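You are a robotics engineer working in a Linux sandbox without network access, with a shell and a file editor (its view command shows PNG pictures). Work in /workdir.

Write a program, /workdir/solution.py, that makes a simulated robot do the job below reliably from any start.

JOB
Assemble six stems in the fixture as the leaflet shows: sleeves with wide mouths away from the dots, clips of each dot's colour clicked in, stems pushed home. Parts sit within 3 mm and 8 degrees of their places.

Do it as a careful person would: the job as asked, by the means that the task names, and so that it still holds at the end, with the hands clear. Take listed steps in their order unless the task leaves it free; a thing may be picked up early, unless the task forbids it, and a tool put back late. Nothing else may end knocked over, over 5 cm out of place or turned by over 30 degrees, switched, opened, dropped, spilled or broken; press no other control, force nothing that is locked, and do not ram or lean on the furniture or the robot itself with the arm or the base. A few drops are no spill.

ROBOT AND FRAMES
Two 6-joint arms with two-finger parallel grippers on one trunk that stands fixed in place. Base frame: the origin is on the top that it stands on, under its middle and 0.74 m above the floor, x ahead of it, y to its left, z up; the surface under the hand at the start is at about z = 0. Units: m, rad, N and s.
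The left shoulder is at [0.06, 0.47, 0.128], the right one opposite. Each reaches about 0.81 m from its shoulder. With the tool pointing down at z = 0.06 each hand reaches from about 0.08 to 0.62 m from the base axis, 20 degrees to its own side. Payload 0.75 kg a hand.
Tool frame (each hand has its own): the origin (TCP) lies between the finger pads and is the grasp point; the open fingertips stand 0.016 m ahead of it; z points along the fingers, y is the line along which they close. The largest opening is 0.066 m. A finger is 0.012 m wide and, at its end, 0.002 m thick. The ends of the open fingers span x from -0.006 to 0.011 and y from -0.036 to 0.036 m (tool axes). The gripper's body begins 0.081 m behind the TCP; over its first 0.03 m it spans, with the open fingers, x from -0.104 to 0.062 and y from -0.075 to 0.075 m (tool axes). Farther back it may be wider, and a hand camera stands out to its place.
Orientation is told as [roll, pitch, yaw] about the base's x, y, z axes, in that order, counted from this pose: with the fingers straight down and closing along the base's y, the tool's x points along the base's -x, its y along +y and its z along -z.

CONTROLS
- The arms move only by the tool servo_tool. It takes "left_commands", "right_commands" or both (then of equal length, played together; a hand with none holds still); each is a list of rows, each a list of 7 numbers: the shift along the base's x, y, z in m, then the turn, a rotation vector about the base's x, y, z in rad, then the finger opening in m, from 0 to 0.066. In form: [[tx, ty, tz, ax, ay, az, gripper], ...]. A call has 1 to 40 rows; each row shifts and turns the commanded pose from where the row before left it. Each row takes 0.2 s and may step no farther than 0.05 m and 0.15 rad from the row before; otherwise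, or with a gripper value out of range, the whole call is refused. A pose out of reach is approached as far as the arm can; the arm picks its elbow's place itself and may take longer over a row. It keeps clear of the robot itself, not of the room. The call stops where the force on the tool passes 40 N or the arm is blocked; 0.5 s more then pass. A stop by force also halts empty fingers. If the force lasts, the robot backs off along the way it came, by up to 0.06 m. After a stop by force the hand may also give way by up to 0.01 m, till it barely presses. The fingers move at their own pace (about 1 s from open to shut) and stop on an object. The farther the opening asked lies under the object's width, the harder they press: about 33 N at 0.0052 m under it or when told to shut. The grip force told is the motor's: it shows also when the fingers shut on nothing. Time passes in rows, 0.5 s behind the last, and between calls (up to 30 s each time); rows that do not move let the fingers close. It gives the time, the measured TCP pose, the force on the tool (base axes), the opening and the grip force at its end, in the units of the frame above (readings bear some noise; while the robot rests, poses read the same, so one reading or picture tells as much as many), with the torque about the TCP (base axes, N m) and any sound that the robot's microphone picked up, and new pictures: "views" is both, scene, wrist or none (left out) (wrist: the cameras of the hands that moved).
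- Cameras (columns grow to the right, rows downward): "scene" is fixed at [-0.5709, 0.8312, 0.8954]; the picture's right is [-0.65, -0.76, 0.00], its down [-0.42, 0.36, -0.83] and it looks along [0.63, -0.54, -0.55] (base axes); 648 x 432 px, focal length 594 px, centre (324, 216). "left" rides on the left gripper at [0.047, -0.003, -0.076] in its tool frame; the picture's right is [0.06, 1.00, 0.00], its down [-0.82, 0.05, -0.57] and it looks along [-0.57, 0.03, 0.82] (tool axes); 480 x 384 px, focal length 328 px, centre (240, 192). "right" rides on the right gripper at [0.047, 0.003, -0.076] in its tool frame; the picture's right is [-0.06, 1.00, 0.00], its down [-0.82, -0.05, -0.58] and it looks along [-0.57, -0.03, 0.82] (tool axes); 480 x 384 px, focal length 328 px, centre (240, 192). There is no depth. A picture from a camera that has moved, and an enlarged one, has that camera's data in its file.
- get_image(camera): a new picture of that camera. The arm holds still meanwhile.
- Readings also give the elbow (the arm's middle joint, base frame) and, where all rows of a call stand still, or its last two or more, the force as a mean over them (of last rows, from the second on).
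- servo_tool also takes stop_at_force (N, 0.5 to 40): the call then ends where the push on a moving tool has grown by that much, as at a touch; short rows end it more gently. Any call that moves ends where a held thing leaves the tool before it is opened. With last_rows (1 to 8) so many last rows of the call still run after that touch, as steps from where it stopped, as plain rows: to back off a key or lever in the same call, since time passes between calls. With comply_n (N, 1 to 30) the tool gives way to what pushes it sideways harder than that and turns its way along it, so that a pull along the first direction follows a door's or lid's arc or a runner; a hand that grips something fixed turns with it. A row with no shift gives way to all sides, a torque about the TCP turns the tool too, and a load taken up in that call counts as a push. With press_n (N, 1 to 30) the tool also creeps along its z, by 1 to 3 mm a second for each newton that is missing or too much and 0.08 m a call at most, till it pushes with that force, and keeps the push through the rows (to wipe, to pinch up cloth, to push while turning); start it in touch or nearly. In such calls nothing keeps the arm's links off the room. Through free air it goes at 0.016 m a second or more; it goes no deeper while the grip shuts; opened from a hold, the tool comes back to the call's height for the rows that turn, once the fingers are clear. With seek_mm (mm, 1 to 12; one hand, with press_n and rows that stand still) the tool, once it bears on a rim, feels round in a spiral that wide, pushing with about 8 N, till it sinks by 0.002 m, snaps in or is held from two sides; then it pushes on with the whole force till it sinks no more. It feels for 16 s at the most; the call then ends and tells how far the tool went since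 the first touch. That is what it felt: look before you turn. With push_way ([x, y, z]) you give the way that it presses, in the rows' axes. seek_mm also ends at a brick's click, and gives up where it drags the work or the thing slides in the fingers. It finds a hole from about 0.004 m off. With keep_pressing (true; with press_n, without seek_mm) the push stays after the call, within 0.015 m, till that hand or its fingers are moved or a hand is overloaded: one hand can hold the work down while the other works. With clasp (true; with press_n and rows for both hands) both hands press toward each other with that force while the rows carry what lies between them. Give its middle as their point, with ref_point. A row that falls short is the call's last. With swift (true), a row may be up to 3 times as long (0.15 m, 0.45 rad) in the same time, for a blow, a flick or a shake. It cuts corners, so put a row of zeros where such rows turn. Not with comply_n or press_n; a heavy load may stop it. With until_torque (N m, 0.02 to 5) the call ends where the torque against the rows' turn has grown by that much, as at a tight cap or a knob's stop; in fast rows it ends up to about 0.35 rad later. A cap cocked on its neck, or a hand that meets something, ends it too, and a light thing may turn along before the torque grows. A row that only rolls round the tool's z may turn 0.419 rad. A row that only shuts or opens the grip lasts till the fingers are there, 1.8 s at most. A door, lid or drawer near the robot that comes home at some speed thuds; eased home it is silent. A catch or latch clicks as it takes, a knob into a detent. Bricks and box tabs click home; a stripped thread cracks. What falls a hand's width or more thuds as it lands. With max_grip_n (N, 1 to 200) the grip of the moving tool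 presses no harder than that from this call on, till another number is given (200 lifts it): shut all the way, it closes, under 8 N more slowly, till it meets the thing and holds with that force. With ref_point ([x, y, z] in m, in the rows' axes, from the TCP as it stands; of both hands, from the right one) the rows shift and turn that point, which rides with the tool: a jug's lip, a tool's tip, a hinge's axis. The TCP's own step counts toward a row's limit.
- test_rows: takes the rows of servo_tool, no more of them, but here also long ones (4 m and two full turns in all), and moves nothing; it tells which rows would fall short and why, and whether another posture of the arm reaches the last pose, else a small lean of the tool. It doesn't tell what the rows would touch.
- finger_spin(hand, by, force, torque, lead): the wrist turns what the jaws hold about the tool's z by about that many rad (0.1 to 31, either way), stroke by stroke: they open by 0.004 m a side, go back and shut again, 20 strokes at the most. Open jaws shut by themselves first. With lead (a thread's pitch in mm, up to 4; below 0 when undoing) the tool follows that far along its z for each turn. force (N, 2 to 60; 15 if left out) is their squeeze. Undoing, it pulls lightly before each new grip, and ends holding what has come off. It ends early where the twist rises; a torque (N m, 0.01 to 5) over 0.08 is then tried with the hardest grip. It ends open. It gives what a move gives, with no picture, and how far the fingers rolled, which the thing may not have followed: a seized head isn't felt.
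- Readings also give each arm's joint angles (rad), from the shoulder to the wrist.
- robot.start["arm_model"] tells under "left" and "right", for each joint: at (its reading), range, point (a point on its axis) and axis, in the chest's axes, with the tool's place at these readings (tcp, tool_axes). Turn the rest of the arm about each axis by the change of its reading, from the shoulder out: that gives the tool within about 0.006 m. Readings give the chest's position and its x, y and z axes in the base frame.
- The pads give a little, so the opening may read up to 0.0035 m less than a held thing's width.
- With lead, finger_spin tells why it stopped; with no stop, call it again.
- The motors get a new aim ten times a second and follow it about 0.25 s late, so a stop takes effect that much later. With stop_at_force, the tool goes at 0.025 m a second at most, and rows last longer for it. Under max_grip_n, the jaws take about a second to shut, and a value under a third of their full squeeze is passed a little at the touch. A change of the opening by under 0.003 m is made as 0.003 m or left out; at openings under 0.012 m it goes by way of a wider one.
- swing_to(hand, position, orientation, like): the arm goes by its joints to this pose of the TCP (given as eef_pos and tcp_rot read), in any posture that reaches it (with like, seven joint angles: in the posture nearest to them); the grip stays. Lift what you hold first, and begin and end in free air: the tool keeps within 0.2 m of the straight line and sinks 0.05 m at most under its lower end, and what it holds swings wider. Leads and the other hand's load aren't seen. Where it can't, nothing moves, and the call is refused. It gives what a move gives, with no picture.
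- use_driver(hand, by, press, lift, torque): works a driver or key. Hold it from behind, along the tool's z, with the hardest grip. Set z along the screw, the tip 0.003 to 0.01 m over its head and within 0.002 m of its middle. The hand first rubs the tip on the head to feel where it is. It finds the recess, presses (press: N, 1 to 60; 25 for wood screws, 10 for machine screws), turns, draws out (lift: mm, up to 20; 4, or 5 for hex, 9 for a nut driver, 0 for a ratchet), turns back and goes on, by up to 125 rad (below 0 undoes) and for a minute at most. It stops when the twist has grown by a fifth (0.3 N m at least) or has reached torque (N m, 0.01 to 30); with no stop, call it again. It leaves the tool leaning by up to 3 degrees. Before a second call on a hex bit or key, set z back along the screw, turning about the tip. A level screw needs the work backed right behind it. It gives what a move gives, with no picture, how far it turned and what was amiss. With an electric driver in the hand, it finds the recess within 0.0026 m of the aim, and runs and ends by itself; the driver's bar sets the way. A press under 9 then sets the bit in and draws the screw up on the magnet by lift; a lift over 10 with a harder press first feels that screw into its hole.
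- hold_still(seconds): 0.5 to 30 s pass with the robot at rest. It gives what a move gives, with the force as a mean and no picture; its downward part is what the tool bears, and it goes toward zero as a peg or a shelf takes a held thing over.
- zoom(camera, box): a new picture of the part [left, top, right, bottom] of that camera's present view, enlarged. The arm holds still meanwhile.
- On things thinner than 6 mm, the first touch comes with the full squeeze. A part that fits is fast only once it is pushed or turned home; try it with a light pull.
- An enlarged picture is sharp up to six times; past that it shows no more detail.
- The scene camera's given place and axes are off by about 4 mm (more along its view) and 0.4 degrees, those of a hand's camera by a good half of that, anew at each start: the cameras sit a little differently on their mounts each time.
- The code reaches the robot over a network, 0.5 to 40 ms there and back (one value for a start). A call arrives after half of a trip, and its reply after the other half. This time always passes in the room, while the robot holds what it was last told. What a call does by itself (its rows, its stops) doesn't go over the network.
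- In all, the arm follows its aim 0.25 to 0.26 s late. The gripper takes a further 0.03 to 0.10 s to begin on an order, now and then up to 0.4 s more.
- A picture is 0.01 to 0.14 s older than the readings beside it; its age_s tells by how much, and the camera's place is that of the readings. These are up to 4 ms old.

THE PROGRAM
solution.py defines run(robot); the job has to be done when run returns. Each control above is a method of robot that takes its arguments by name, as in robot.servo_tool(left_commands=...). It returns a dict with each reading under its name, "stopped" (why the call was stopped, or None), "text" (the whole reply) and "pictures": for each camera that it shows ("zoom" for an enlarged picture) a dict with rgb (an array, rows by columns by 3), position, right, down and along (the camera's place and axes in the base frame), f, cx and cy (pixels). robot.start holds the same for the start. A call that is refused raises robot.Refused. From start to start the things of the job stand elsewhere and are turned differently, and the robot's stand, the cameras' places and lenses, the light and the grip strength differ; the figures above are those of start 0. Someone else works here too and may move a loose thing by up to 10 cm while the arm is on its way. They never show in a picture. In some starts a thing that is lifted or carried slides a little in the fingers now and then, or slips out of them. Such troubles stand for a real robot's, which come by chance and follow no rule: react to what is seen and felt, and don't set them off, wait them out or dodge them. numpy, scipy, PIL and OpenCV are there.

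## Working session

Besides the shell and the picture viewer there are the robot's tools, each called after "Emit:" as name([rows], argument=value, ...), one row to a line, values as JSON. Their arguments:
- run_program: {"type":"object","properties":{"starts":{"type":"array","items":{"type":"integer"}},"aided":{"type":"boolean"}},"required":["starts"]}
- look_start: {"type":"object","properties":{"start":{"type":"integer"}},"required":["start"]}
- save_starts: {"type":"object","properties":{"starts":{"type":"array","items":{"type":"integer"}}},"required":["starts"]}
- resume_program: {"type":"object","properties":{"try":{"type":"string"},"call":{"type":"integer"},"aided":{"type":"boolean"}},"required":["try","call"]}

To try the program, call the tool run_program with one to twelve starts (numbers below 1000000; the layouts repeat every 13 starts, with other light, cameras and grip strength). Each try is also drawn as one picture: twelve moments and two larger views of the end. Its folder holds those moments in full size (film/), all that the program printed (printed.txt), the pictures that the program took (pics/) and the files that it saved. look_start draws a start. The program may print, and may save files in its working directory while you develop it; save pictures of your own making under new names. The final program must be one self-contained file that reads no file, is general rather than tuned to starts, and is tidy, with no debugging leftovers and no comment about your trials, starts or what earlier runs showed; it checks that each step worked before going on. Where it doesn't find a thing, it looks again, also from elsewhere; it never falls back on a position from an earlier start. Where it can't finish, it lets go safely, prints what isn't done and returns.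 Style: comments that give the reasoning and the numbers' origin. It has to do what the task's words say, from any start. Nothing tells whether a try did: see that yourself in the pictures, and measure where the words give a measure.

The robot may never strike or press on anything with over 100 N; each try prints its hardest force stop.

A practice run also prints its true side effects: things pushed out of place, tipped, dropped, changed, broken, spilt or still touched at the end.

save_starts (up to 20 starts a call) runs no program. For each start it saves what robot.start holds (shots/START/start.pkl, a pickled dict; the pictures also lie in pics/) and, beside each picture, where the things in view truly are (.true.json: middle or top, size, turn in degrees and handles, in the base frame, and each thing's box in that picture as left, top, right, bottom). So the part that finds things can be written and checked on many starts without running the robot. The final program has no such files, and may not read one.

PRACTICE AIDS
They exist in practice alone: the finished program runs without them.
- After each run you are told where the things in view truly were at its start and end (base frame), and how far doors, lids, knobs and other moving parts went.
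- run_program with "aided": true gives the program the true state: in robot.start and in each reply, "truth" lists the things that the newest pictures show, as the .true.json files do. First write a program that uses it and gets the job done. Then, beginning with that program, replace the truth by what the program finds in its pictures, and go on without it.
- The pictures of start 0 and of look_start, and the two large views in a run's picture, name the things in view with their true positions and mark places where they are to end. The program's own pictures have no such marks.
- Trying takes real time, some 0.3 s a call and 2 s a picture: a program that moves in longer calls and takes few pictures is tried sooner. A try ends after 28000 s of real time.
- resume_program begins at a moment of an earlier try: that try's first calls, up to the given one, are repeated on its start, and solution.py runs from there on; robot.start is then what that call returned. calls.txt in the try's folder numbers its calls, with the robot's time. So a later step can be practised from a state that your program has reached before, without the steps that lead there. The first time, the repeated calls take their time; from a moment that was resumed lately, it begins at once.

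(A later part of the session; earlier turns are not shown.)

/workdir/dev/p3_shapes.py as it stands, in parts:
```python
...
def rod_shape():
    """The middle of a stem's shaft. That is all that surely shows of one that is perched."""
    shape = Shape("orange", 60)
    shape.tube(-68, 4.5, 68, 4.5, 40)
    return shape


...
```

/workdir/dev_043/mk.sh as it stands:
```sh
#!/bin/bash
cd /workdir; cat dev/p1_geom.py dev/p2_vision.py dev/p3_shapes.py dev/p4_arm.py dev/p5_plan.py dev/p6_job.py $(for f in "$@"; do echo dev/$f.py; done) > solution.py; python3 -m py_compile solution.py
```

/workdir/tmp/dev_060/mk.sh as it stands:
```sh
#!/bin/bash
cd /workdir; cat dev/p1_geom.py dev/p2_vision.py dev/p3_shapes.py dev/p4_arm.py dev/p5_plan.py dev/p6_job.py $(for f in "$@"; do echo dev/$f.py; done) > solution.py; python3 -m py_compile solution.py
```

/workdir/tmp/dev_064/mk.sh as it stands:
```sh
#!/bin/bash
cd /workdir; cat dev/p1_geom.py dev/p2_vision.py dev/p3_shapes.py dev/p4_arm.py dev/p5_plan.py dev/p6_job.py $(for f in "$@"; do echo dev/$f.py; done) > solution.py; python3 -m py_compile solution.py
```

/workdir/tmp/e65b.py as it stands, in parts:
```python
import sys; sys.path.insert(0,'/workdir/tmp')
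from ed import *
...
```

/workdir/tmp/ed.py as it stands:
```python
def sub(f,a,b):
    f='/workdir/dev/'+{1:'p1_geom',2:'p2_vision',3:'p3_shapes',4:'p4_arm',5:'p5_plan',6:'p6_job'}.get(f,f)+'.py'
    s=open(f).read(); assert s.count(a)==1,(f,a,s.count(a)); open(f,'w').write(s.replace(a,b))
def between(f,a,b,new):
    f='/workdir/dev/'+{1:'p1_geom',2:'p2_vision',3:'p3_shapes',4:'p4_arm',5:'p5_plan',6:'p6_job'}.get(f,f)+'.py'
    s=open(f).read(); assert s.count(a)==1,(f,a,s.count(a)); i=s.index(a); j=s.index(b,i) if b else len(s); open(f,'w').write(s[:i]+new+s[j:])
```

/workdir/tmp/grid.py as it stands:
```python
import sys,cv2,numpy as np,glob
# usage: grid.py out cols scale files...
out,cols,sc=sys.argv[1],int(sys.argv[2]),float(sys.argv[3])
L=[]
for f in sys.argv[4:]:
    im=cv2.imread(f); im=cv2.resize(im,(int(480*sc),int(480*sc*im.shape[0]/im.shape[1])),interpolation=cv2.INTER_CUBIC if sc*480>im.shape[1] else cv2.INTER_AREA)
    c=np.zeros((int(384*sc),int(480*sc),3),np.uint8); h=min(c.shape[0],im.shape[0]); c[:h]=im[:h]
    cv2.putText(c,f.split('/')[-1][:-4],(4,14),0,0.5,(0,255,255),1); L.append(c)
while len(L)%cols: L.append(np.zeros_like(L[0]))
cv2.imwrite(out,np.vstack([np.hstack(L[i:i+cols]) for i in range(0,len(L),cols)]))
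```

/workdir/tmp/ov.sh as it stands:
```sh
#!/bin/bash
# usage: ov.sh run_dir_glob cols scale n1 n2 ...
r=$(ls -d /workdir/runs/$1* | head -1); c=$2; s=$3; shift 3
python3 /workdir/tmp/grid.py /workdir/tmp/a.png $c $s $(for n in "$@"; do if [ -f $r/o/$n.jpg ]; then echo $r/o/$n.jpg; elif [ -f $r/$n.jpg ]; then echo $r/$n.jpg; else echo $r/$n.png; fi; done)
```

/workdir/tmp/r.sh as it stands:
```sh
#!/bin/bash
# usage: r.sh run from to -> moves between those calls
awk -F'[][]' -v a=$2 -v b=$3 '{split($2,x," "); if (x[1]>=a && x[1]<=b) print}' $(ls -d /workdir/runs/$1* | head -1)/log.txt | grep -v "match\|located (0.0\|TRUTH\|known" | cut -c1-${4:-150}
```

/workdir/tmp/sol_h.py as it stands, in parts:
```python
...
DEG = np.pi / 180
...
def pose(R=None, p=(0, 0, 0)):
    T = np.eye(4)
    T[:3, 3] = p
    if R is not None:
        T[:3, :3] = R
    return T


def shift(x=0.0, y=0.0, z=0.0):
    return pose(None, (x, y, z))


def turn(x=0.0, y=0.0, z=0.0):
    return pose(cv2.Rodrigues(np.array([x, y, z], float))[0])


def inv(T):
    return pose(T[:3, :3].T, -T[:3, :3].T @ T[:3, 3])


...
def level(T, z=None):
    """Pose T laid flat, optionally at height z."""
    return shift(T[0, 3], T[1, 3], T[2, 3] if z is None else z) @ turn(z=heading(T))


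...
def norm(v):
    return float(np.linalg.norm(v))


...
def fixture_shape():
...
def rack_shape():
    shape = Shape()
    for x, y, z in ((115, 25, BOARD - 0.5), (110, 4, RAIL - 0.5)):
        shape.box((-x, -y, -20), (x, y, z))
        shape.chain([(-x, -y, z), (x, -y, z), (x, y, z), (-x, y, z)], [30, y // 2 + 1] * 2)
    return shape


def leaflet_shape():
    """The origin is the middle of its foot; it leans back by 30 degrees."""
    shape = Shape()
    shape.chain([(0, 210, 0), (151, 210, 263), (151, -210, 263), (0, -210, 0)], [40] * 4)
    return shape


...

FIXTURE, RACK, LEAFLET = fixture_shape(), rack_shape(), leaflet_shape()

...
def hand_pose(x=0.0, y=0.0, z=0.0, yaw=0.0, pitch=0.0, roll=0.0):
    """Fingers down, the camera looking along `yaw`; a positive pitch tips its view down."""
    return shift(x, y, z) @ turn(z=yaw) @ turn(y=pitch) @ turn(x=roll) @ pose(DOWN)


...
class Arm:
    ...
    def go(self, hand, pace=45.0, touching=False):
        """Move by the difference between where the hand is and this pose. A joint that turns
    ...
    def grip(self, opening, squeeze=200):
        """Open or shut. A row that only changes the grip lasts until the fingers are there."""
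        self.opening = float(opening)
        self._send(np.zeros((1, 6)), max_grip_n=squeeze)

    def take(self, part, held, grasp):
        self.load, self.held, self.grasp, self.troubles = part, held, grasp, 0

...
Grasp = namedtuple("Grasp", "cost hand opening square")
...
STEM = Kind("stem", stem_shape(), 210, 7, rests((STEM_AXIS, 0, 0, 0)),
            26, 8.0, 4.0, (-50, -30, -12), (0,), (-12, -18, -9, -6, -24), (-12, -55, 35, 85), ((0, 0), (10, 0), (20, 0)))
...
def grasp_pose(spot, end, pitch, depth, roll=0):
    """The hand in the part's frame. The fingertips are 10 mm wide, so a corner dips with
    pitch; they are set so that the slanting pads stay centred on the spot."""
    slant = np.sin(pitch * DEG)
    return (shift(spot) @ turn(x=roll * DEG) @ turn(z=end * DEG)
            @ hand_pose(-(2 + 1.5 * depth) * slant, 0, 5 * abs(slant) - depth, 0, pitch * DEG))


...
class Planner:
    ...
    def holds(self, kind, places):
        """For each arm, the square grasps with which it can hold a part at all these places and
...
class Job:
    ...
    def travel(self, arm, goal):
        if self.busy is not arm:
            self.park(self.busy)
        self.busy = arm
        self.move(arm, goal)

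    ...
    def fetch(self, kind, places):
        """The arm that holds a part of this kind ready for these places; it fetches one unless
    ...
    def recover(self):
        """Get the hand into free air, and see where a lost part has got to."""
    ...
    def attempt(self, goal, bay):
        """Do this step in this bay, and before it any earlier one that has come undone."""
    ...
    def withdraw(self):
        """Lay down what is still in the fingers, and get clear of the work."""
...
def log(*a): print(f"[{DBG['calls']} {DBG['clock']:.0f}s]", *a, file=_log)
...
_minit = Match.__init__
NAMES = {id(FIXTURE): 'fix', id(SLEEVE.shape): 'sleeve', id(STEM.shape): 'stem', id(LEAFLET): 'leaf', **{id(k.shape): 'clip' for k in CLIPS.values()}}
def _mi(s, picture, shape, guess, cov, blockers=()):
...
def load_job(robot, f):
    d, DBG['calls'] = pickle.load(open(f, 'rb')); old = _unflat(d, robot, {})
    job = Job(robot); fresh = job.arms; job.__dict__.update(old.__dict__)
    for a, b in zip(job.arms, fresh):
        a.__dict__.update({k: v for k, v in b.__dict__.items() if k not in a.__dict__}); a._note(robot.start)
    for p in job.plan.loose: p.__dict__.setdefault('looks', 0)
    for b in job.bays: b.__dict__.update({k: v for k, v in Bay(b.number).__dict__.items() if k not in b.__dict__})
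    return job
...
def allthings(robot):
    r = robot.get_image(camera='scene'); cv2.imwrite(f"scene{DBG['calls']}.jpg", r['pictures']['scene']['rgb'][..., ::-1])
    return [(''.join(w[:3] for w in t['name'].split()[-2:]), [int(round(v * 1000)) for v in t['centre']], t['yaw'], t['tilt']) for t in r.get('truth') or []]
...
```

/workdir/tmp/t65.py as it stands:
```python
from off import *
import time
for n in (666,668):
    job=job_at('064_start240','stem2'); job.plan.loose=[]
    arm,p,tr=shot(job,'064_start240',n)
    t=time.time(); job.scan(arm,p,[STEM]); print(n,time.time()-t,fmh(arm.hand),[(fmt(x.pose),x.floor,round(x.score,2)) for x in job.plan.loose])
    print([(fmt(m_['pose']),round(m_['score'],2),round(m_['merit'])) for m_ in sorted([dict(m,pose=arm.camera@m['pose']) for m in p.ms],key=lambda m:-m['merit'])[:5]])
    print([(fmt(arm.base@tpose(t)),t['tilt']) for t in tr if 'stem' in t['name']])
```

```bash
cd /workdir; cat > tmp/e.py <<'EOF'
import sys; sys.path.insert(0,'/workdir/tmp')
from ed import *
sub(3, '''FIXTURE, RACK, LEAFLET = fixture_shape(), rack_shape(), leaflet_shape()''', '''FIXTURE, ROD, RACK, LEAFLET = fixture_shape(), rod_shape(), rack_shape(), leaflet_shape()''')
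sub('hooks', '''id(LEAFLET): 'leaf',''', '''id(LEAFLET): 'leaf', id(ROD): 'rod',''')
EOF
python3 tmp/e.py; dev/mk.sh hooks && cp solution.py tmp/sol_h.py; cd tmp; python3 t65.py | cut -c1-300; cd ..; grep CHECKPOINT runs/064_start240/log.txt | tail -3; grep "CHOSE" runs/064_start240/log.txt | sed -n '/^\[6[345]/p'
cat > dev/x25.py <<'EOF'
def drop(robot, job, bay, x, y, yaw, on):
    arm = job.fetch(STEM, [shift(z=20) @ level(bay.sleeve) @ shift(-38), level(bay.sleeve) @ shift(-198)])
    hand = shift(x, y, 88) @ turn(z=yaw * DEG) @ inv(arm.held)
    job.travel(arm, hand); arm.grip(30); arm.go(shift(z=15) @ hand); arm.grip(0)
    arm.go(shift(*on, 15) @ hand)
    log('TRUTH dropped', [t for t in allthings(robot) if 'ste' in t[0]])
    job.recover()
    job.attempt('stem', bay)

def main(robot):
    job = load_job(robot, '/workdir/runs/064_start240/ck/stem2.pkl')
    arm = job.busy = job.arms[1]
    part = min((p for p in job.plan.loose if p.kind is STEM), key=lambda p: norm(p.pose[:2, 3] - (-26, 295)))
    job.plan.loose.remove(part)
    arm.take(part, inv(grasp_pose(-50, 0, -12, 4)), Grasp(0, None, 26, True))
    arm.origin = hand_pose(-24, 360, 90); arm.opening = 0.0
    job.holds['stem'] = job.plan.holds(STEM, [level(job.bays[2].sleeve) @ shift(-198)])
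    job.recover()
    job.attempt('stem', job.bays[2])
    for bay, args in zip(job.bays[3:], [(40, 20, -60, (0, -60)), (75, 110, 60, (-60, 0)), (47, 130, -100, (0, -100))]):
        drop(robot, job, bay, *args)
    job.withdraw()
    log('FINAL', allthings(robot))
EOF
dev/mk.sh hooks x25
```

```text
666 1.1949594020843506 (-27.5,90.9,179.6|-0.4,15.0,-90.3) []
[('(-15.3,140.8,35.1|-0.0,-0.0,-95.4)', np.float64(0.95), 44), ('(-15.3,140.8,35.1|0.0,0.0,84.6)', np.float64(0.95), 44)]
[('(-188.6,312.4,5.7|0.1,0.2,-146.5)', 1), ('(-203.0,241.2,5.6|-0.0,-0.3,11.5)', 1), ('(-8.2,134.9,26.4|0.3,0.1,-95.5)', 90), ('(31.0,242.2,6.6|0.3,0.0,-82.5)', 1), ('(-63.8,-35.6,40.0|0.3,0.0,-89.5)', 0), ('(-111.8,-36.0,39.8|0.3,0.0,-89.5)', 0)]
668 1.272623062133789 (-25.8,66.6,145.3|0.1,15.1,-90.0) []
[('(-17.1,123.4,35.1|-0.0,-0.0,-95.4)', np.float64(0.95), 36), ('(-17.1,123.4,35.1|0.0,0.0,84.6)', np.float64(0.95), 36)]
[('(-188.6,312.4,5.7|0.1,0.2,-146.5)', 1), ('(-203.0,241.2,5.6|-0.0,-0.3,11.5)', 1), ('(-8.2,134.9,26.4|0.3,0.1,-95.5)', 90), ('(31.0,242.2,6.6|0.3,0.0,-82.5)', 1), ('(-63.8,-35.6,40.0|0.3,0.0,-89.5)', 0), ('(-111.8,-36.0,39.8|0.3,0.0,-89.5)', 0)]
[538 922s] CHECKPOINT clip5 538
[599 1004s] CHECKPOINT stem1 599
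[647 1069s] CHECKPOINT stem2 647
[647 1069s]  CHOSE ('stem', '(-24.6,290.9,5.5|0.0,0.0,-91.1)', 'left', 0.0, '(-48.3,0.0,-3.0|0.0,-12.0,0.0)', 'square')
```

Emit:
resume_program(try="064_start240", call=662, aided=true)

```text
start 240: the program crashed; ended at 2120 s after 418 calls; force stops 4, the hardest at 54 N; side effects: none; picture: runs/065_start240/film.png
truly, at the start (base frame, m): large grey sleeve middle [0.097, -0.259, 0.013], turned -104.0 degrees; thick orange stem middle [0.121, 0.318, 0.006], turned -147.0 degrees; large grey sleeve middle [0.241, -0.484, 0.013], turned 41.0 degrees; thick orange stem middle [0.143, 0.177, 0.006], turned 8.0 degrees; large grey sleeve middle [0.084, -0.012, 0.013], turned -95.0 degrees; thick orange stem middle [0.29, 0.297, 0.006], turned -91.0 degrees; large grey sleeve middle [0.327, -0.377, 0.013], turned 5.0 degrees; thick orange stem middle [0.34, 0.246, 0.006], turned -83.0 degrees; large grey sleeve middle [0.6, -0.348, 0.013], turned 52.0 degrees; thick orange stem middle [0.385, 0.297, 0.006], turned -89.0 degrees; large grey sleeve middle [0.419, -0.268, 0.013], turned 85.0 degrees; thick orange stem middle [0.453, 0.244, 0.006], turned -90.0 degrees; leaflet middle [0.587, 0.012, 0.133], turned -92.0 degrees; clip board middle [0.215, -0.249, 0.008], turned -88.0 degrees
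truly, at the end (base frame, m): large grey sleeve middle [0.435, 0.002, 0.043], turned -90.0 degrees; thick orange stem middle [0.121, 0.318, 0.006], turned -147.0 degrees; large grey sleeve middle [0.291, 0.002, 0.043], turned -90.0 degrees; thick orange stem middle [0.106, 0.247, 0.006], turned 11.0 degrees; large grey sleeve middle [0.194, 0.001, 0.043], turned -90.0 degrees; thick orange stem middle [0.29, -0.031, 0.04], turned -90.0 degrees; large grey sleeve middle [0.387, 0.003, 0.043], turned -90.0 degrees; thick orange stem middle [0.321, -0.036, 0.054], turned 73.0 degrees; large grey sleeve middle [0.243, 0.001, 0.043], turned -90.0 degrees; thick orange stem middle [0.243, -0.031, 0.04], turned -90.0 degrees; large grey sleeve middle [0.338, 0.001, 0.045], turned -88.0 degrees; thick orange stem middle [0.195, -0.031, 0.04], turned -90.0 degrees; blue clip middle [0.331, -0.002, 0.055], turned -87.0 degrees; green clip middle [0.387, 0.0, 0.055], turned -92.0 degrees; blue clip middle [0.243, -0.002, 0.055], turned -91.0 degrees; green clip middle [0.291, -0.001, 0.055], turned -91.0 degrees
Bay 4: the sleeve does not sit in its cradle.
Bay 4: the fingers did not close on the sleeve.
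Bay 4: the right arm was stopped.
Bay 4: the right arm was stopped.
Bay 4: the right arm was stopped.
Bay 4: the right arm did not get there.
Bay 4: the right arm did not get there.
Bay 4: the right arm did not get there.
Bay 4: the right arm did not get there.
Bay 4: the right arm did not get there.
Bay 4: the right arm did not get there.
Bay 4: the right arm was stopped.
Traceback (most recent call last):
  File "solution.py", line 2199, in run
    try: main(Spy(robot))
         ~~~~^^^^^^^^^^^^
  File "solution.py", line 2222, in main
    drop(robot, job, bay, *args)
    ~~~~^^^^^^^^^^^^^^^^^^^^^^^^
  File "solution.py", line 2209, in drop
    job.attempt('stem', bay)
    ~~~~~~~~~~~^^^^^^^^^^^^^
  File "solution.py", line 2164, in g
    r = f(*a, **k)
  File "solution.py", line 2026, in attempt
    raise Mishap(f"bay {bay.number + 1} can't be finished")
<run_path>.Mishap: bay 4 can't be finished
```

```bash
cd /workdir; grep "STEP\|MISHAP\|CHOSE\|TRUTH\|known\|felt\|located (" runs/065_start240/log.txt | grep -v "located (0.0" | cut -c1-230 | head -70
```

```text
[650 1094s]  known [('stem', [26, 239], -83, 0, 0.78), ('stem', [-173, 174], 8, 0, 0.72)]
[652 1097s]  known [('stem', [26, 239], -83, 0, 0.78), ('stem', [-173, 174], 8, 0, 0.72), ('stem', [-16, 135], 84, 0, 0.9)]
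[652 1097s] STEP stem 2 real 337s
[652 1097s]  CHOSE ('stem', '(-16.1,135.2,35.1|-0.0,0.0,84.9)', 'left', 0.5, '(-12.0,0.0,-4.0|0.0,0.0,0.0)', 'SHUNT')
[654 1104s]   located (-15.7,136.0,31.0|-0.0,8.1,84.3) score 0.85 hand (-18.1,124.0,98.5|1.1,-2.1,85.2)
[654 1104s]  CHOSE ('stem', '(-15.7,136.0,31.0|-0.0,8.1,84.3)', 'left', 0.5, '(-12.0,0.0,-4.0|0.0,0.0,0.0)', 'SHUNT')
[656 1106s]   located (-15.7,136.0,29.3|0.0,11.2,84.4) score 0.91 hand (-16.1,132.6,82.6|0.9,7.6,84.5)
[658 1108s]   located (-15.4,135.2,25.3|0.0,6.5,84.5) score 0.90 hand (-16.4,131.2,56.1|-0.0,11.0,84.3)
[665 1114s]   felt (-16.9,121.4,17.8|0.2,6.8,84.3)
[677 1131s]  CHOSE ('stem', '(-45.2,219.9,5.5|0.0,0.0,113.4)', 'left', 1.6, '(-47.5,0.0,-2.5|0.0,-18.0,0.0)', 'square')
[680 1134s]   located (-46.1,221.4,5.5|0.0,0.0,-66.4) score 0.71 hand (-14.4,151.5,88.9|0.1,-18.4,113.3)
[680 1134s]  CHOSE ('stem', '(-46.2,221.4,5.5|0.0,0.0,-66.4)', 'left', 2.5, '(-29.2,0.0,-3.5|0.0,-6.0,0.0)', 'square')
[682 1141s]   located (-46.0,222.1,5.5|-0.0,0.1,-66.4) score 0.90 hand (-60.9,256.4,95.2|-0.3,-3.0,-66.3)
[684 1143s]   located (-46.1,222.6,5.5|0.0,0.3,-66.4) score 0.89 hand (-59.9,251.1,31.2|-0.1,-5.8,-66.5)
[692 1150s]   felt (-57.3,249.9,0.2|-0.3,-5.8,-66.1)
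[697 1156s]   located (-25.1,-0.5,42.8|0.0,-0.8,-90.7) score 0.64 hand (-20.5,49.1,85.7|-0.4,-5.8,-90.1)
[701 1162s]   located (-24.5,-0.4,42.7|-0.1,-0.9,-90.5) score 0.73 hand (-23.4,204.1,35.8|-0.2,-6.5,-90.5)
[729 1197s]   located (-23.6,0.1,42.9|1.9,-0.0,-90.3) score 0.65 hand (-21.5,73.2,87.2|-0.1,-19.4,-90.3)
[729 1197s]   located (-23.6,-32.3,40.3|0.7,0.2,-89.7) score 0.55 hand (-21.5,73.3,87.3|-0.1,-19.5,-90.3)
[752 1238s]   located (-23.7,-0.0,43.0|1.6,0.0,-90.1) score 0.65 hand (-22.8,69.5,88.0|0.1,-19.6,-90.3)
[752 1238s]   located (-23.1,-33.1,40.3|0.1,0.1,-89.6) score 0.56 hand (-22.8,69.6,88.1|0.1,-19.7,-90.3)
[775 1279s]   located (-23.6,0.0,43.0|1.6,-0.0,-90.2) score 0.68 hand (-21.3,70.1,89.3|-0.0,-19.5,-89.7)
[775 1279s]   located (-24.4,-33.2,40.3|1.6,0.3,-90.1) score 0.71 hand (-21.3,70.3,89.3|-0.0,-19.6,-89.7)
[775 1279s]  CHOSE ('stem', '(25.7,238.9,5.5|0.0,0.0,-83.1)', 'left', 0.0, '(-48.3,0.0,-3.0|0.0,-12.0,0.0)', 'square')
[777 1284s]   located (24.9,239.3,5.3|0.0,0.8,-83.1) score 0.85 hand (16.9,305.2,96.4|-0.0,-13.4,-83.3)
[779 1286s]   located (25.1,239.5,5.4|-0.0,0.6,-83.1) score 0.85 hand (19.3,292.3,31.8|-0.1,-11.9,-82.7)
[786 1293s]   felt (20.1,288.7,2.5|0.0,-11.7,-83.1)
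[795 1304s] TRUTH dropped [('oraste', [121, 318, 6], -147.0, 1), ('oraste', [106, 247, 6], 11.0, 1), ('oraste', [290, -31, 40], -90.0, 180), ('oraste', [359, 69, 43], -71.0, 96), ('oraste', [243, -31, 40], -90.0, 0), ('oraste', [1
[796 1304s] TRUTH [('gresle', [435, 2, 43], -90.0, 0), ('oraste', [121, 318, 6], -147.0, 1), ('gresle', [291, 1, 43], -90.0, 0), ('oraste', [106, 247, 6], 11.0, 1), ('gresle', [194, 1, 43], -90.0, 0), ('oraste', [290, -31, 40], -9
[799 1307s]  known [('stem', [-173, 174], 8, 0, 0.72), ('stem', [68, 24], 115, 0, 0.86)]
[799 1307s] STEP stem 3 real 427s
[799 1307s]  CHOSE ('stem', '(68.4,23.8,35.1|-0.0,0.1,115.2)', 'left', 1.4, '(35.0,0.0,-4.0|0.0,0.0,180.0)', 'SHUNT')
[801 1310s]   located (59.7,21.1,48.8|-0.8,13.8,108.3) score 0.77 hand (54.2,56.3,89.5|-0.2,-0.3,-65.0)
[801 1310s]  CHOSE ('stem', '(59.7,21.1,48.8|-0.8,13.8,108.3)', 'left', 0.5, '(-12.0,0.0,-4.0|0.0,0.0,180.0)', 'SHUNT')
[803 1312s]   located (59.3,23.9,62.3|0.2,8.3,109.2) score 0.81 hand (60.5,17.8,86.3|0.7,-13.7,-71.5)
[805 1314s]   located (58.6,26.0,77.4|0.2,-11.4,107.6) score 0.77 hand (61.1,17.6,90.5|-0.5,-8.3,-70.8)
[805 1314s]  CHOSE ('stem', '(58.6,26.0,77.4|0.2,-11.4,107.6)', 'right', 1.0, '(-12.0,0.0,-4.0|0.0,0.0,180.0)', 'SHUNT')
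[808 1321s]   located (56.9,31.2,63.6|0.1,17.1,108.7) score 0.88 hand (61.5,9.5,81.0|-1.4,8.0,-72.2)
[808 1321s]  CHOSE ('stem', '(56.9,31.2,63.6|0.1,17.1,108.7)', 'left', 0.5, '(-12.0,0.0,-4.0|0.0,0.0,180.0)', 'SHUNT')
[811 1328s]   located (57.0,30.1,62.1|-0.1,11.4,108.3) score 0.82 hand (55.7,26.6,83.3|-0.8,-17.4,-71.5)
[813 1330s]   located (57.3,30.5,63.4|-0.0,9.3,108.7) score 0.81 hand (61.1,25.8,89.1|-0.3,-10.8,-71.6)
[820 1336s]   felt (60.6,16.5,56.9|0.3,-9.6,-71.1)
[833 1353s]  CHOSE ('stem', '(44.0,219.9,5.5|0.0,0.0,109.2)', 'left', 0.5, '(-48.3,0.0,-3.0|0.0,-12.0,0.0)', 'square')
[836 1361s]   located (43.7,223.3,5.6|-0.0,-0.1,109.7) score 0.78 hand (68.1,156.9,88.8|1.1,-13.9,108.9)
[838 1363s]   located (43.8,223.4,5.6|0.0,-0.3,109.8) score 0.71 hand (60.8,170.6,34.6|-0.4,-11.9,109.8)
[846 1370s]   felt (59.7,178.4,0.4|0.2,-11.8,109.5)
[851 1381s]   located (24.5,-0.2,44.1|2.6,0.4,-89.3) score 0.70 hand (24.4,56.5,89.0|-1.5,-8.6,-89.5)
[855 1387s]   located (24.3,-0.0,43.8|2.8,0.4,-89.3) score 0.63 hand (20.0,225.3,30.1|-0.4,-18.3,-90.0)
[857 1388s]   located (24.3,0.2,43.6|2.3,0.2,-89.6) score 0.69 hand (21.5,224.8,39.8|-0.1,-9.8,-89.5)
[887 1426s]   located (22.8,-1.2,43.2|33.7,0.5,-88.6) score 0.61 hand (26.5,71.4,88.3|-0.2,-19.7,-89.1)
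[887 1426s] MISHAP the sleeve does not sit in its cradle
[888 1426s] TRUTH [('gresle', [435, 2, 43], -90.0, 0), ('oraste', [121, 318, 6], -147.0, 1), ('gresle', [291, 1, 43], -90.0, 0), ('oraste', [106, 247, 6], 11.0, 1), ('gresle', [194, 1, 43], -90.0, 0), ('oraste', [290, -31, 40], -9
[889 1429s]  CHOSE ('sleeve', '(22.8,-1.2,43.2|33.7,0.5,-88.6)', 'left', 3.1, '(1.6,0.0,-6.0|0.0,0.0,0.0)', 'square')
[891 1432s]   located (23.0,-0.8,43.9|6.5,0.2,-88.4) score 0.47 hand (-9.2,-2.8,88.1|33.7,1.0,-89.4)
[891 1432s]  CHOSE ('sleeve', '(23.0,-0.8,43.9|6.5,0.2,-88.4)', 'right', 0.0, '(1.6,0.0,-6.0|0.0,0.0,0.0)', 'square')
[894 1454s]   located (23.5,-0.3,45.3|8.2,0.5,-87.7) score 0.58 hand (14.1,-4.2,81.8|5.5,-3.6,-87.9)
[896 1473s]   located (23.4,-0.6,45.1|31.3,0.2,-88.6) score 0.64 hand (22.7,-3.4,67.2|8.0,0.6,-88.1)
[896 1473s]  CHOSE ('sleeve', '(23.4,-0.6,45.1|31.3,0.2,-88.6)', 'left', 1.7, '(1.6,0.0,-6.0|0.0,0.0,0.0)', 'square')
[900 1482s]   located (22.3,-0.5,44.8|8.3,0.5,-87.9) score 0.47 hand (-5.4,-0.6,82.5|30.0,0.6,-89.2)
[900 1482s]  CHOSE ('sleeve', '(22.3,-0.5,44.8|8.3,0.5,-87.9)', 'right', 0.0, '(1.6,0.0,-6.0|0.0,0.0,0.0)', 'square')
[903 1506s]   located (23.3,-0.9,44.4|12.9,-0.6,-87.3) score 0.57 hand (10.0,-3.7,83.1|7.3,-3.4,-87.9)
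[905 1525s]   located (23.3,-0.6,45.0|33.9,0.2,-87.6) score 0.67 hand (21.5,-2.5,66.1|12.6,-0.8,-87.5)
[905 1525s]  CHOSE ('sleeve', '(23.3,-0.6,45.0|33.9,0.2,-87.6)', 'left', 2.7, '(1.6,0.0,-6.0|0.0,0.0,0.0)', 'square')
[909 1534s]   located (22.7,-0.6,44.5|10.9,0.4,-88.1) score 0.47 hand (-10.0,-2.7,80.6|32.9,0.6,-88.4)
[909 1534s]  CHOSE ('sleeve', '(22.7,-0.6,44.5|10.9,0.4,-88.1)', 'left', 0.0, '(1.6,0.0,-6.0|0.0,0.0,0.0)', 'square')
[911 1552s]   located (22.1,-0.9,44.8|1.4,0.4,-89.4) score 0.54 hand (16.5,-0.2,90.3|10.9,1.1,-87.5)
[911 1552s]  CHOSE ('sleeve', '(22.1,-0.9,44.8|1.4,0.4,-89.4)', 'right', 0.0, '(1.6,0.0,-6.0|0.0,0.0,0.0)', 'square')
[914 1577s]   located (23.7,-1.0,44.3|16.0,0.5,-88.1) score 0.59 hand (19.8,-1.9,82.8|0.4,-3.1,-88.8)
[914 1577s]  CHOSE ('sleeve', '(23.7,-1.0,44.3|16.0,0.5,-88.1)', 'left', 0.0, '(1.6,0.0,-6.0|0.0,0.0,0.0)', 'square')
[917 1604s]   located (23.5,-1.5,43.5|0.3,-0.2,-88.6) score 0.52 hand (8.4,-1.9,80.9|14.6,0.6,-89.0)
```

```bash
cd /workdir; grep "^\[\(83[4-9]\|85[0-9]\) " runs/065_start240/log.txt | grep "match stem\|held" | cut -c1-150; tmp/r.sh 065_start240 950 1075 170 | grep -v "located\|^\[[0-9]* [0-9]*s\]   go" | head -70; tmp/ov.sh 065_start240 3 0.8 836 838 857 887 896 905 && echo ok
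```

```text
[836 1361s]    match stem pic836 score 0.78 n 154 d [ 3.5 -0.9  0.6 -0.  -0.2  0.5] wh 0.65 m 93.7 0.14s
[836 1361s]    match stem pic836 score 0.56 n 160 d [ 5.7  1.3 -0.1  0.  -0.  -0.7] wh 0.63 m 49.7 0.10s
[838 1363s]    match stem pic838 score 0.71 n 160 d [ 0.1 -0.1  0.7  0.  -0.4  0. ] wh 0.70 m 79.2 0.12s
[851 1381s]    match stem pic851 score 0.57 n 150 d [ 1.6  0.4 -0.3  0.2  0.4  0.3] wh 0.66 m 48.5 0.17s
[851 1381s]    match stem pic851 score 0.60 n 156 d [ 3.   0.6 -1.6  0.3 11.3  0.7] wh 0.69 m 53.8 0.32s
[851 1381s]   held (47.4,0.0,-2.0|-0.0,7.4,0.0) -> (50.2,0.6,-4.0|0.5,18.6,0.7)
[855 1387s]    match stem pic855 score 0.42 n 150 d [-1.4 -0.6 -0.5  0.  -0.1 -0.4] wh 0.68 m 25.8 0.10s
[855 1387s]    match stem pic855 score 0.53 n 149 d [-1.5 -0.1 -9.6  0.   3.6  0.1] wh 0.65 m 38.7 0.09s
[855 1387s]   held (52.5,0.0,6.5|0.0,6.0,0.0) -> (50.0,-0.1,-2.9|0.0,9.6,0.1)
[857 1388s]    match stem pic857 score 0.54 n 147 d [-2.3 -0.2 -1.3  0.   0.6 -0. ] wh 0.67 m 40.7 0.08s
[857 1388s]    match stem pic857 score 0.51 n 149 d [ 0.8 -0.2 -1.5  0.   1.2 -0. ] wh 0.67 m 38.5 0.09s
[857 1388s]   held (50.6,0.0,2.6|0.0,3.2,0.0) -> (48.2,-0.2,1.5|0.0,3.9,-0.0)
[859 1390s]    match stem pic859 score 0.58 n 132 d [-0.3 -0.   0.3  0.  -0.5  0.1] wh 0.60 m 44.2 0.10s
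[859 1390s]    match stem pic859 score 0.57 n 132 d [-0.1 -0.  -0.2  0.  -0.6  0.1] wh 0.60 m 43.1 0.09s
[859 1390s]   held (48.3,-0.0,2.6|0.0,2.5,-0.0) -> (47.9,-0.0,2.9|0.0,2.0,0.1)
[951 1808s]   l 12 [ 45.3 -40.5 -40.8] g66  -> [371.5  34.9 157.6] F [-3.3, 5.3, 0.4] w65.5 
[952 1808s]  CHOSE ('sleeve', '(23.2,-1.4,44.8|31.7,-0.3,-87.4)', 'left', 1.9, '(1.6,0.0,-6.0|0.0,0.0,0.0)', 'square')
[953 1841s]   l 13 [-72.9 -33.8 -46.5] g66  -> [297.5   2.1 100.1] F [3.3, -12.2, -0.4] w65.5 
[954 1841s]  CHOSE ('sleeve', '(22.7,-0.9,44.7|11.7,0.5,-87.9)', 'right', 0.1, '(0.1,0.0,-5.3|0.0,8.0,0.0)', 'square')
[955 1860s]   l 17 [115.7 424.  114.1] g66  -> [409.6 421.8 224.8] F [-7.1, 0.5, -3.5] w65.5 
[956 1864s]   r 17 [ -92.1  413.5 -121.7] g66  -> [319.5  -8.8 103.6] F [-3.0, -8.0, -0.4] w65.9 
[958 1885s]   r 16 [-117.2   24.6   71.5] g66  -> [205.1  18.1 175.2] F [-4.0, -11.1, -2.4] w65.9 
[959 1885s]  CHOSE None
[960 1890s]   r 8 [ 125.4 -133.5    9.9] g66  -> [ 331.5 -114.1  179.6] F [6.8, 6.5, 0.3] w65.9 
[961 1890s]  CHOSE ('sleeve', '(218.7,-275.5,12.5|0.0,0.0,-169.0)', 'right', 1.9, '(-2.7,0.0,-4.0|0.0,-23.0,180.0)', 'square')
[962 1901s]   r 12 [ 166.5 -168.8  -79.9] g66  -> [ 494.5 -281.2  111.4] F [-1.0, 0.2, 2.2] w65.9 
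[964 1906s]   r 9 [-39.2  26.8  95. ] g66  -> [ 454.1 -255.1  201.6] F [-10.7, -4.5, -4.5] w65.9 
[965 1906s]  CHOSE ('sleeve', '(189.2,-242.8,12.5|0.0,0.0,-73.2)', 'right', 1.5, '(-1.4,0.0,-4.6|0.0,16.0,0.0)', 'square')
[966 1914s]   r 14 [ 58.2 -14.5 -93.1] g66  -> [ 511.5 -262.7  123.3] F [-6.0, -0.1, 9.9] w65.2 
[968 1918s]   r 5 [ 10.7   4.4 -53.6] g66  -> [ 517.8 -258.   101.9] F [-4.5, -2.2, 4.7] w64.8 {'stopped': 'stopped in row 5 (right hand): the force on the tool passed it
[968 1918s] MISHAP the right arm was stopped
[970 1919s]   r 3 [ 3.  -4.3 20.5] g66  -> [ 519.3 -259.8  110.1] F [5.0, 2.3, -2.1] w65.9 
[970 1919s]  CHOSE ('sleeve', '(203.1,-250.8,12.5|0.0,0.0,-75.4)', 'right', 1.2, '(-1.4,0.0,-4.6|0.0,-16.0,180.0)', 'square')
[971 1925s]   r 26 [  6.9 -10.5  -5.7] g66  -> [ 524.5 -278.4  116.4] F [-15.3, -5.8, 2.1] w64.2 
[973 1930s]   r 8 [ 19.3 -37.9  91.2] g66  -> [ 551.3 -311.6  196.9] F [-0.4, -1.0, -3.0] w65.9 
[974 1930s]  CHOSE ('sleeve', '(217.7,-353.8,12.5|0.0,0.0,92.3)', 'right', 0.0, '(0.1,0.0,-5.3|0.0,8.0,0.0)', 'square')
[975 1934s]   r 9 [ -22.2  -24.4 -106.8] g66  -> [ 523.9 -325.9  113.4] F [-5.8, 0.9, 9.1] w65.4 
[977 1938s]   r 5 [  4.   -7.8 -52.6] g66  -> [ 518.7 -324.9  104.6] F [0.5, 0.3, 0.5] w64.6 {'stopped': 'stopped in row 4 (right hand): the force on the tool passed its 
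[977 1938s] MISHAP the right arm was stopped
[979 1940s]   r 3 [1.4 0.8 3.9] g66  -> [ 518.9 -323.9  106.2] F [-7.6, -1.9, -1.6] w65.7 
[979 1940s]  CHOSE ('sleeve', '(220.7,-353.4,12.5|0.0,0.0,90.2)', 'right', 0.0, '(1.6,0.0,-6.0|0.0,0.0,0.0)', 'square')
[980 1941s]   r 5 [ 18.5 -21.9  -1.8] g66  -> [ 525.4 -326.8  113.1] F [-25.5, -0.4, 10.3] w62.5 
[982 1945s]   r 5 [  1.8  -3.3 -58.8] g66  -> [ 523.1 -325.9  111.8] F [-3.9, 0.1, 5.3] w64.8 {'stopped': 'stopped in row 4 (right hand): the force on the tool passed its
[982 1945s] MISHAP the right arm was stopped
[984 1946s]   r 2 [0. 0. 0.] g66  -> [ 522.9 -325.4  112. ] F [-0.5, 0.3, 5.6] w65.0 
[984 1946s]  CHOSE ('sleeve', '(226.2,-353.9,12.5|0.0,0.0,89.6)', 'right', 0.0, '(0.1,0.0,-5.3|0.0,-8.0,180.0)', 'square')
[985 1953s]   r 27 [ 17.4 -11.7  -7.6] g66  -> [ 524.2 -299.8  110.9] F [-19.0, 3.5, 9.4] w63.3 
[985 1953s] MISHAP the right arm did not get there
[987 1954s]   r 4 [-18.   34.3  10.6] g66  -> [ 523.2 -302.6  115.2] F [-10.9, -3.5, -1.2] w65.9 
[987 1954s]  CHOSE ('sleeve', '(226.2,-353.9,12.5|0.0,0.0,89.6)', 'right', 0.9, '(1.6,0.0,-6.0|0.0,0.0,180.0)', 'square')
[988 1956s]   r 5 [ 18.6 -51.3  -4.7] g66  -> [ 526.1 -307.2  114.9] F [-5.9, 11.2, 11.1] w63.6 
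[988 1956s] MISHAP the right arm did not get there
[990 1957s]   r 4 [-17.2  43.3   4. ] g66  -> [ 524.4 -307.   115.7] F [-3.6, -0.1, 3.2] w65.5 
[990 1957s]  CHOSE ('sleeve', '(226.2,-353.9,12.5|0.0,0.0,89.6)', 'right', 0.9, '(1.6,0.0,-6.0|0.0,0.0,180.0)', 'square')
[991 1959s]   r 5 [ 15.6 -45.6  -6.7] g66  -> [ 525.9 -307.7  114.7] F [-6.9, 11.4, 10.5] w64.0 
[991 1959s] MISHAP the right arm did not get there
[993 1961s]   r 4 [-17.6  44.1   1.2] g66  -> [ 522.9 -308.   113.3] F [0.7, 2.1, 3.8] w65.7 
[993 1961s]  CHOSE ('sleeve', '(226.2,-353.9,12.5|0.0,0.0,89.6)', 'right', 0.9, '(1.6,0.0,-6.0|0.0,0.0,180.0)', 'square')
[994 1963s]   r 6 [ 22.3 -43.4  -6.5] g66  -> [ 524.8 -308.7  111.2] F [-26.3, 5.0, 10.3] w62.5 
[994 1963s] MISHAP the right arm did not get there
[996 1964s]   r 4 [-20.3  42.    1.2] g66  -> [ 523.4 -308.   112. ] F [-9.7, 0.0, 10.0] w64.4 
[996 1964s]  CHOSE ('sleeve', '(226.2,-353.9,12.5|0.0,0.0,89.6)', 'right', 0.9, '(1.6,0.0,-6.0|0.0,0.0,180.0)', 'square')
[997 1966s]   r 5 [ 14.9 -44.    5.7] g66  -> [ 524.3 -308.7  111.8] F [-9.4, 11.6, 8.7] w63.6 
[997 1966s] MISHAP the right arm did not get there
[999 1967s]   r 4 [-18.8  42.5   2.2] g66  -> [ 522.8 -308.5  112.2] F [2.0, 2.7, 5.3] w65.4 
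[999 1967s]  CHOSE ('sleeve', '(226.2,-353.9,12.5|0.0,0.0,89.6)', 'right', 0.9, '(1.6,0.0,-6.0|0.0,0.0,180.0)', 'square')
[1000 1969s]   r 5 [ 18.4 -43.7   0.2] g66  -> [ 525.1 -314.6  112.8] F [-4.0, 10.5, 8.1] w63.8 
[1000 1969s] MISHAP the right arm did not get there
[1002 1971s]   r 4 [-16.4  36.6   0.9] g66  -> [ 522.3 -314.4  111.6] F [-4.4, 1.1, 2.0] w65.5 
[1002 1971s]  CHOSE ('sleeve', '(226.2,-353.9,12.5|0.0,0.0,89.6)', 'right', 1.0, '(-1.4,0.0,-4.6|0.0,-16.0,180.0)', 'square')
[1003 1973s]   r 6 [ 17.1  -8.  -11.8] g66  -> [ 523.1 -308.2  108.5] F [-30.5, -3.3, 12.4] w61.9 
[1005 1978s]   r 10 [-25.6  45.  112.5] g66  -> [ 516.8 -284.1  203. ] F [-1.6, 1.0, -3.7] w65.9 
[1006 1978s]  CHOSE None
[1007 1986s]   r 12 [-335.2  107.6  -31.1] g66  -> [ 184.9 -179.5  185.4] F [5.8, 4.6, 1.0] w65.9 
[1009 1988s]   r 10 [258.5 -39.4  -9.2] g66  -> [ 439.3 -219.1  170. ] F [-8.4, -4.5, -2.4] w65.9 
[1011 1994s]   r 9 [  40.  -182.    18.6] g66  -> [ 480.6 -399.7  187.1] F [5.3, -0.7, -1.0] w65.9 
[1013 2000s]   r 12 [-194.8  -15.3  -16.4] g66  -> [ 287.8 -416.4  180.7] F [5.3, -1.7, 2.1] w65.9 
[1015 2002s]   r 6 [ 30.4  24.3 -70. ] g66  -> [ 315.  -391.4  109.3] F [-3.8, -0.7, -1.2] w65.9 
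[1016 2011s]   r 40 [-172.5  158.2    8.6] g66  -> [ 145.3 -236.3  118. ] F [-1.6, -3.6, -1.8] w65.9 
[1017 2013s]   r 9 [-24.5  27.5  -0.6] g66  -> [ 120.7 -208.3  117.1] F [-2.2, -3.2, -1.1] w65.9 
[1019 2016s]   r 7 [ 60.8 107.9   2.7] g66  -> [179.2 -99.6 118.4] F [-2.3, -6.3, -1.1] w65.9 
[1021 2020s]   r 8 [123.8 -11.4  71.8] g66  -> [ 301.5 -108.6  181.6] F [-0.4, -1.4, -2.8] w65.9 
[1023 2026s]   r 28 [ 109.6 -312.4   30.8] g66  -> [ 412.5 -419.7  219.8] F [-6.0, -0.3, -3.9] w65.9 
[1024 2029s]   l 12 [-218.4 -215.1  -57.9] g66  -> [192.8 213.8 168.4] F [-2.0, 6.5, -2.8] w65.5 
[1026 2031s]   l 9 [208.6  33.4  -0.7] g66  -> [398.3 243.7 166.2] F [-8.2, 4.8, -2.3] w65.5 
ok
```

View /workdir/tmp/a.png

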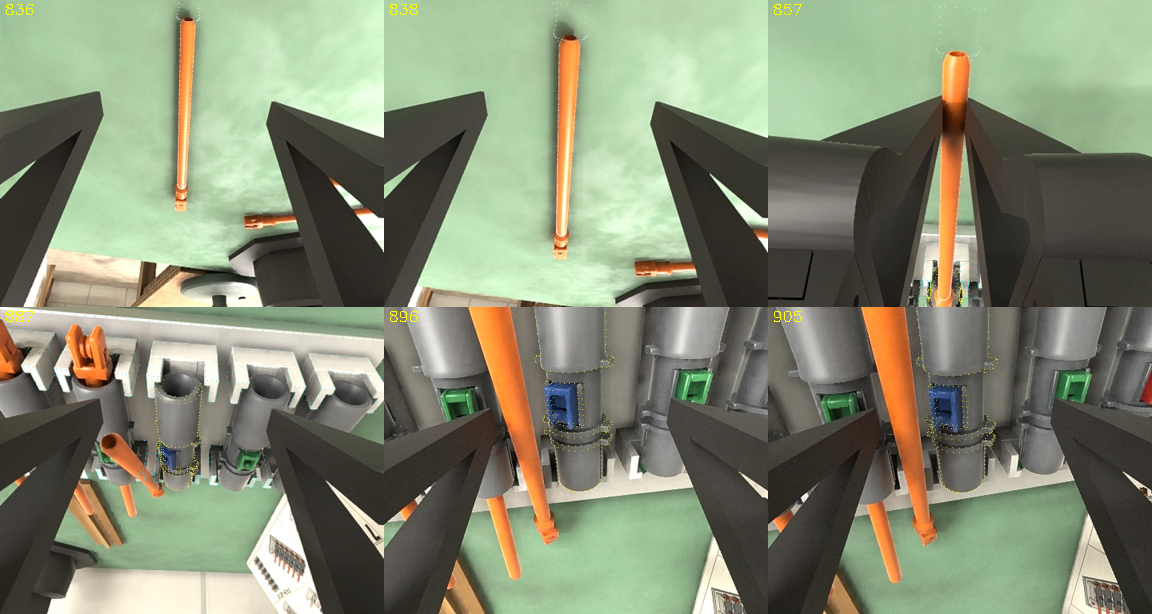

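```bash
cd /workdir; grep "^\[\(95[89]\|96[0-9]\|97[0-7]\) " runs/065_start240/log.txt | grep "known\|located\|  go" | cut -c1-200; ls runs/065_start240/o | grep jpg | tr '\n' ' ' | tail -c 400;  ls runs/065_start240/ | grep scene | tr '\n' ' '; tmp/ov.sh 065_start240 3 0.8 961 963 965 967 974 scene969 && echo ok
```

```text
[958 1885s]   go (-106.6,9.4,153.5|0.0,0.0,0.0) off [1.1 2.6 0.2]
[959 1885s]  known [('stem', [-173, 174], 8, 0, 0.72), ('sleeve', [160, 0], -97, 0, 0.47)]
[960 1890s]   go (10.2,-115.8,154.0|0.0,15.0,-30.0) off [ 4.1 -2.3  1.9]
[961 1890s]  known [('stem', [-173, 174], 8, 0, 0.72), ('sleeve', [219, -276], -169, 0, 0.4)]
[962 1901s]   go (187.4,-281.6,90.0|0.0,-23.0,11.0) off [-4.6  0.9 -0.5]
[963 1901s]   located NONE score 0.45 hand (182.8,-280.7,89.5|1.3,-21.1,11.6)
[964 1906s]   go (133.5,-265.3,181.7|0.0,15.0,0.0) off [0.5 4.7 0.5]
[965 1906s]  known [('stem', [-173, 174], 8, 0, 0.72), ('sleeve', [189, -243], -73, 0, 0.47)]
[966 1914s]   go (195.6,-264.0,90.0|0.0,16.0,-73.2) off [-3.1  4.6  9.5]
[967 1914s]   located (203.2,-250.8,12.5|-0.2,-0.0,-75.4) score 0.50 hand (192.3,-259.3,99.2|0.3,14.0,-72.6)
[970 1919s]   go (199.2,-257.1,90.0|0.8,13.7,-74.2) off [ 1.1  1.  -4. ]
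[971 1925s]   go (208.7,-272.2,90.0|-0.0,-16.0,104.6) off [-2.7 -9.2  1. ]
[972 1925s]   located NONE score 0.35 hand (206.0,-281.4,91.0|4.1,-15.1,103.2)
[973 1930s]   go (236.8,-329.7,181.7|0.0,15.0,120.0) off [6.3 8.4 0.4]
[974 1930s]  known [('stem', [-173, 174], 8, 0, 0.72), ('sleeve', [218, -354], 92, 0, 0.46)]
[975 1934s]   go (217.3,-342.1,90.0|0.0,8.0,92.3) off [-5.1  5.8  6.9]
[976 1934s]   located (220.8,-353.5,12.5|0.0,-0.1,90.2) score 0.51 hand (212.1,-336.3,97.1|-1.1,8.9,93.1)
755.jpg 775.jpg 777.jpg 779.jpg 799.jpg 801.jpg 803.jpg 805.jpg 808.jpg 811.jpg 813.jpg 836.jpg 838.jpg 851.jpg 855.jpg 857.jpg 859.jpg 887.jpg 891.jpg 894.jpg 896.jpg 900.jpg 903.jpg 905.jpg 909.jpg 911.jpg 914.jpg 917.jpg 920.jpg 922.jpg 924.jpg 927.jpg 929.jpg 939.jpg 941.jpg 943.jpg 946.jpg 948.jpg 952.jpg 954.jpg 957.jpg 959.jpg 961.jpg 963.jpg 965.jpg 967.jpg 972.jpg 974.jpg 976.jpg 981.jpg scene1001.jpg scene795.jpg scene796.jpg scene888.jpg scene935.jpg scene969.jpg scene978.jpg scene983.jpg scene986.jpg scene989.jpg scene992.jpg scene995.jpg scene998.jpg ok
```

View /workdir/tmp/a.png

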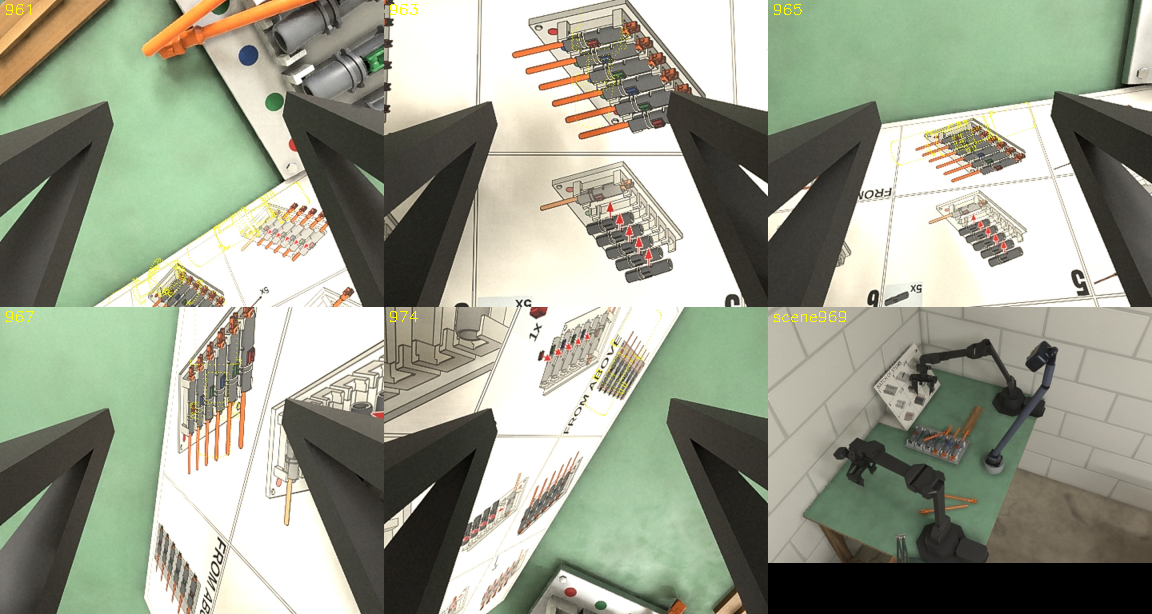

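```bash
cd /workdir; ls runs/064_start240/film | head -3; grep "leaf" runs/064_start240/log.txt | head -3 | cut -c1-200; grep -A1 "match leaf" runs/064_start240/log.txt | tail -1 | cut -c1-200; for f in runs/064_start240/log.txt runs/065_start240/log.txt; do grep -o "^\[[0-9]* \|('lea[^)]*)" $f | grep -B1 lea | tr '\n' ' '; echo; done; python3 tmp/grid.py tmp/a.png 2 1.0 $(ls runs/064_start240/film/* | sed -n '1p;4p;7p') runs/065_start240/scene795.jpg && echo ok
```

```text
00_0s.png
01_63s.png
02_113s.png
[16 34s]    match leaf pic16 score 0.89 n 110 d [ 4.5 16.   1.9  0.1  0.  -2.4] wh 0.69 m 85.4 0.59s
[16 34s]   located (179.0,15.8,0.2|-0.0,0.1,-2.4) score 0.89 hand (-66.1,-56.6,291.5|0.2,-13.9,15.9)
[663  ('lea', [587, 12, 133], -92.0, 0) -- [808  ('lea', [587, 12, 133], -92.0, 0) -- [833  ('lea', [587, 12, 133], -92.0, 0) -- [865  ('lea', [587, 12, 133], -92.0, 0) 
[796  ('lea', [587, 12, 133], -92.0, 0) 
ok
```

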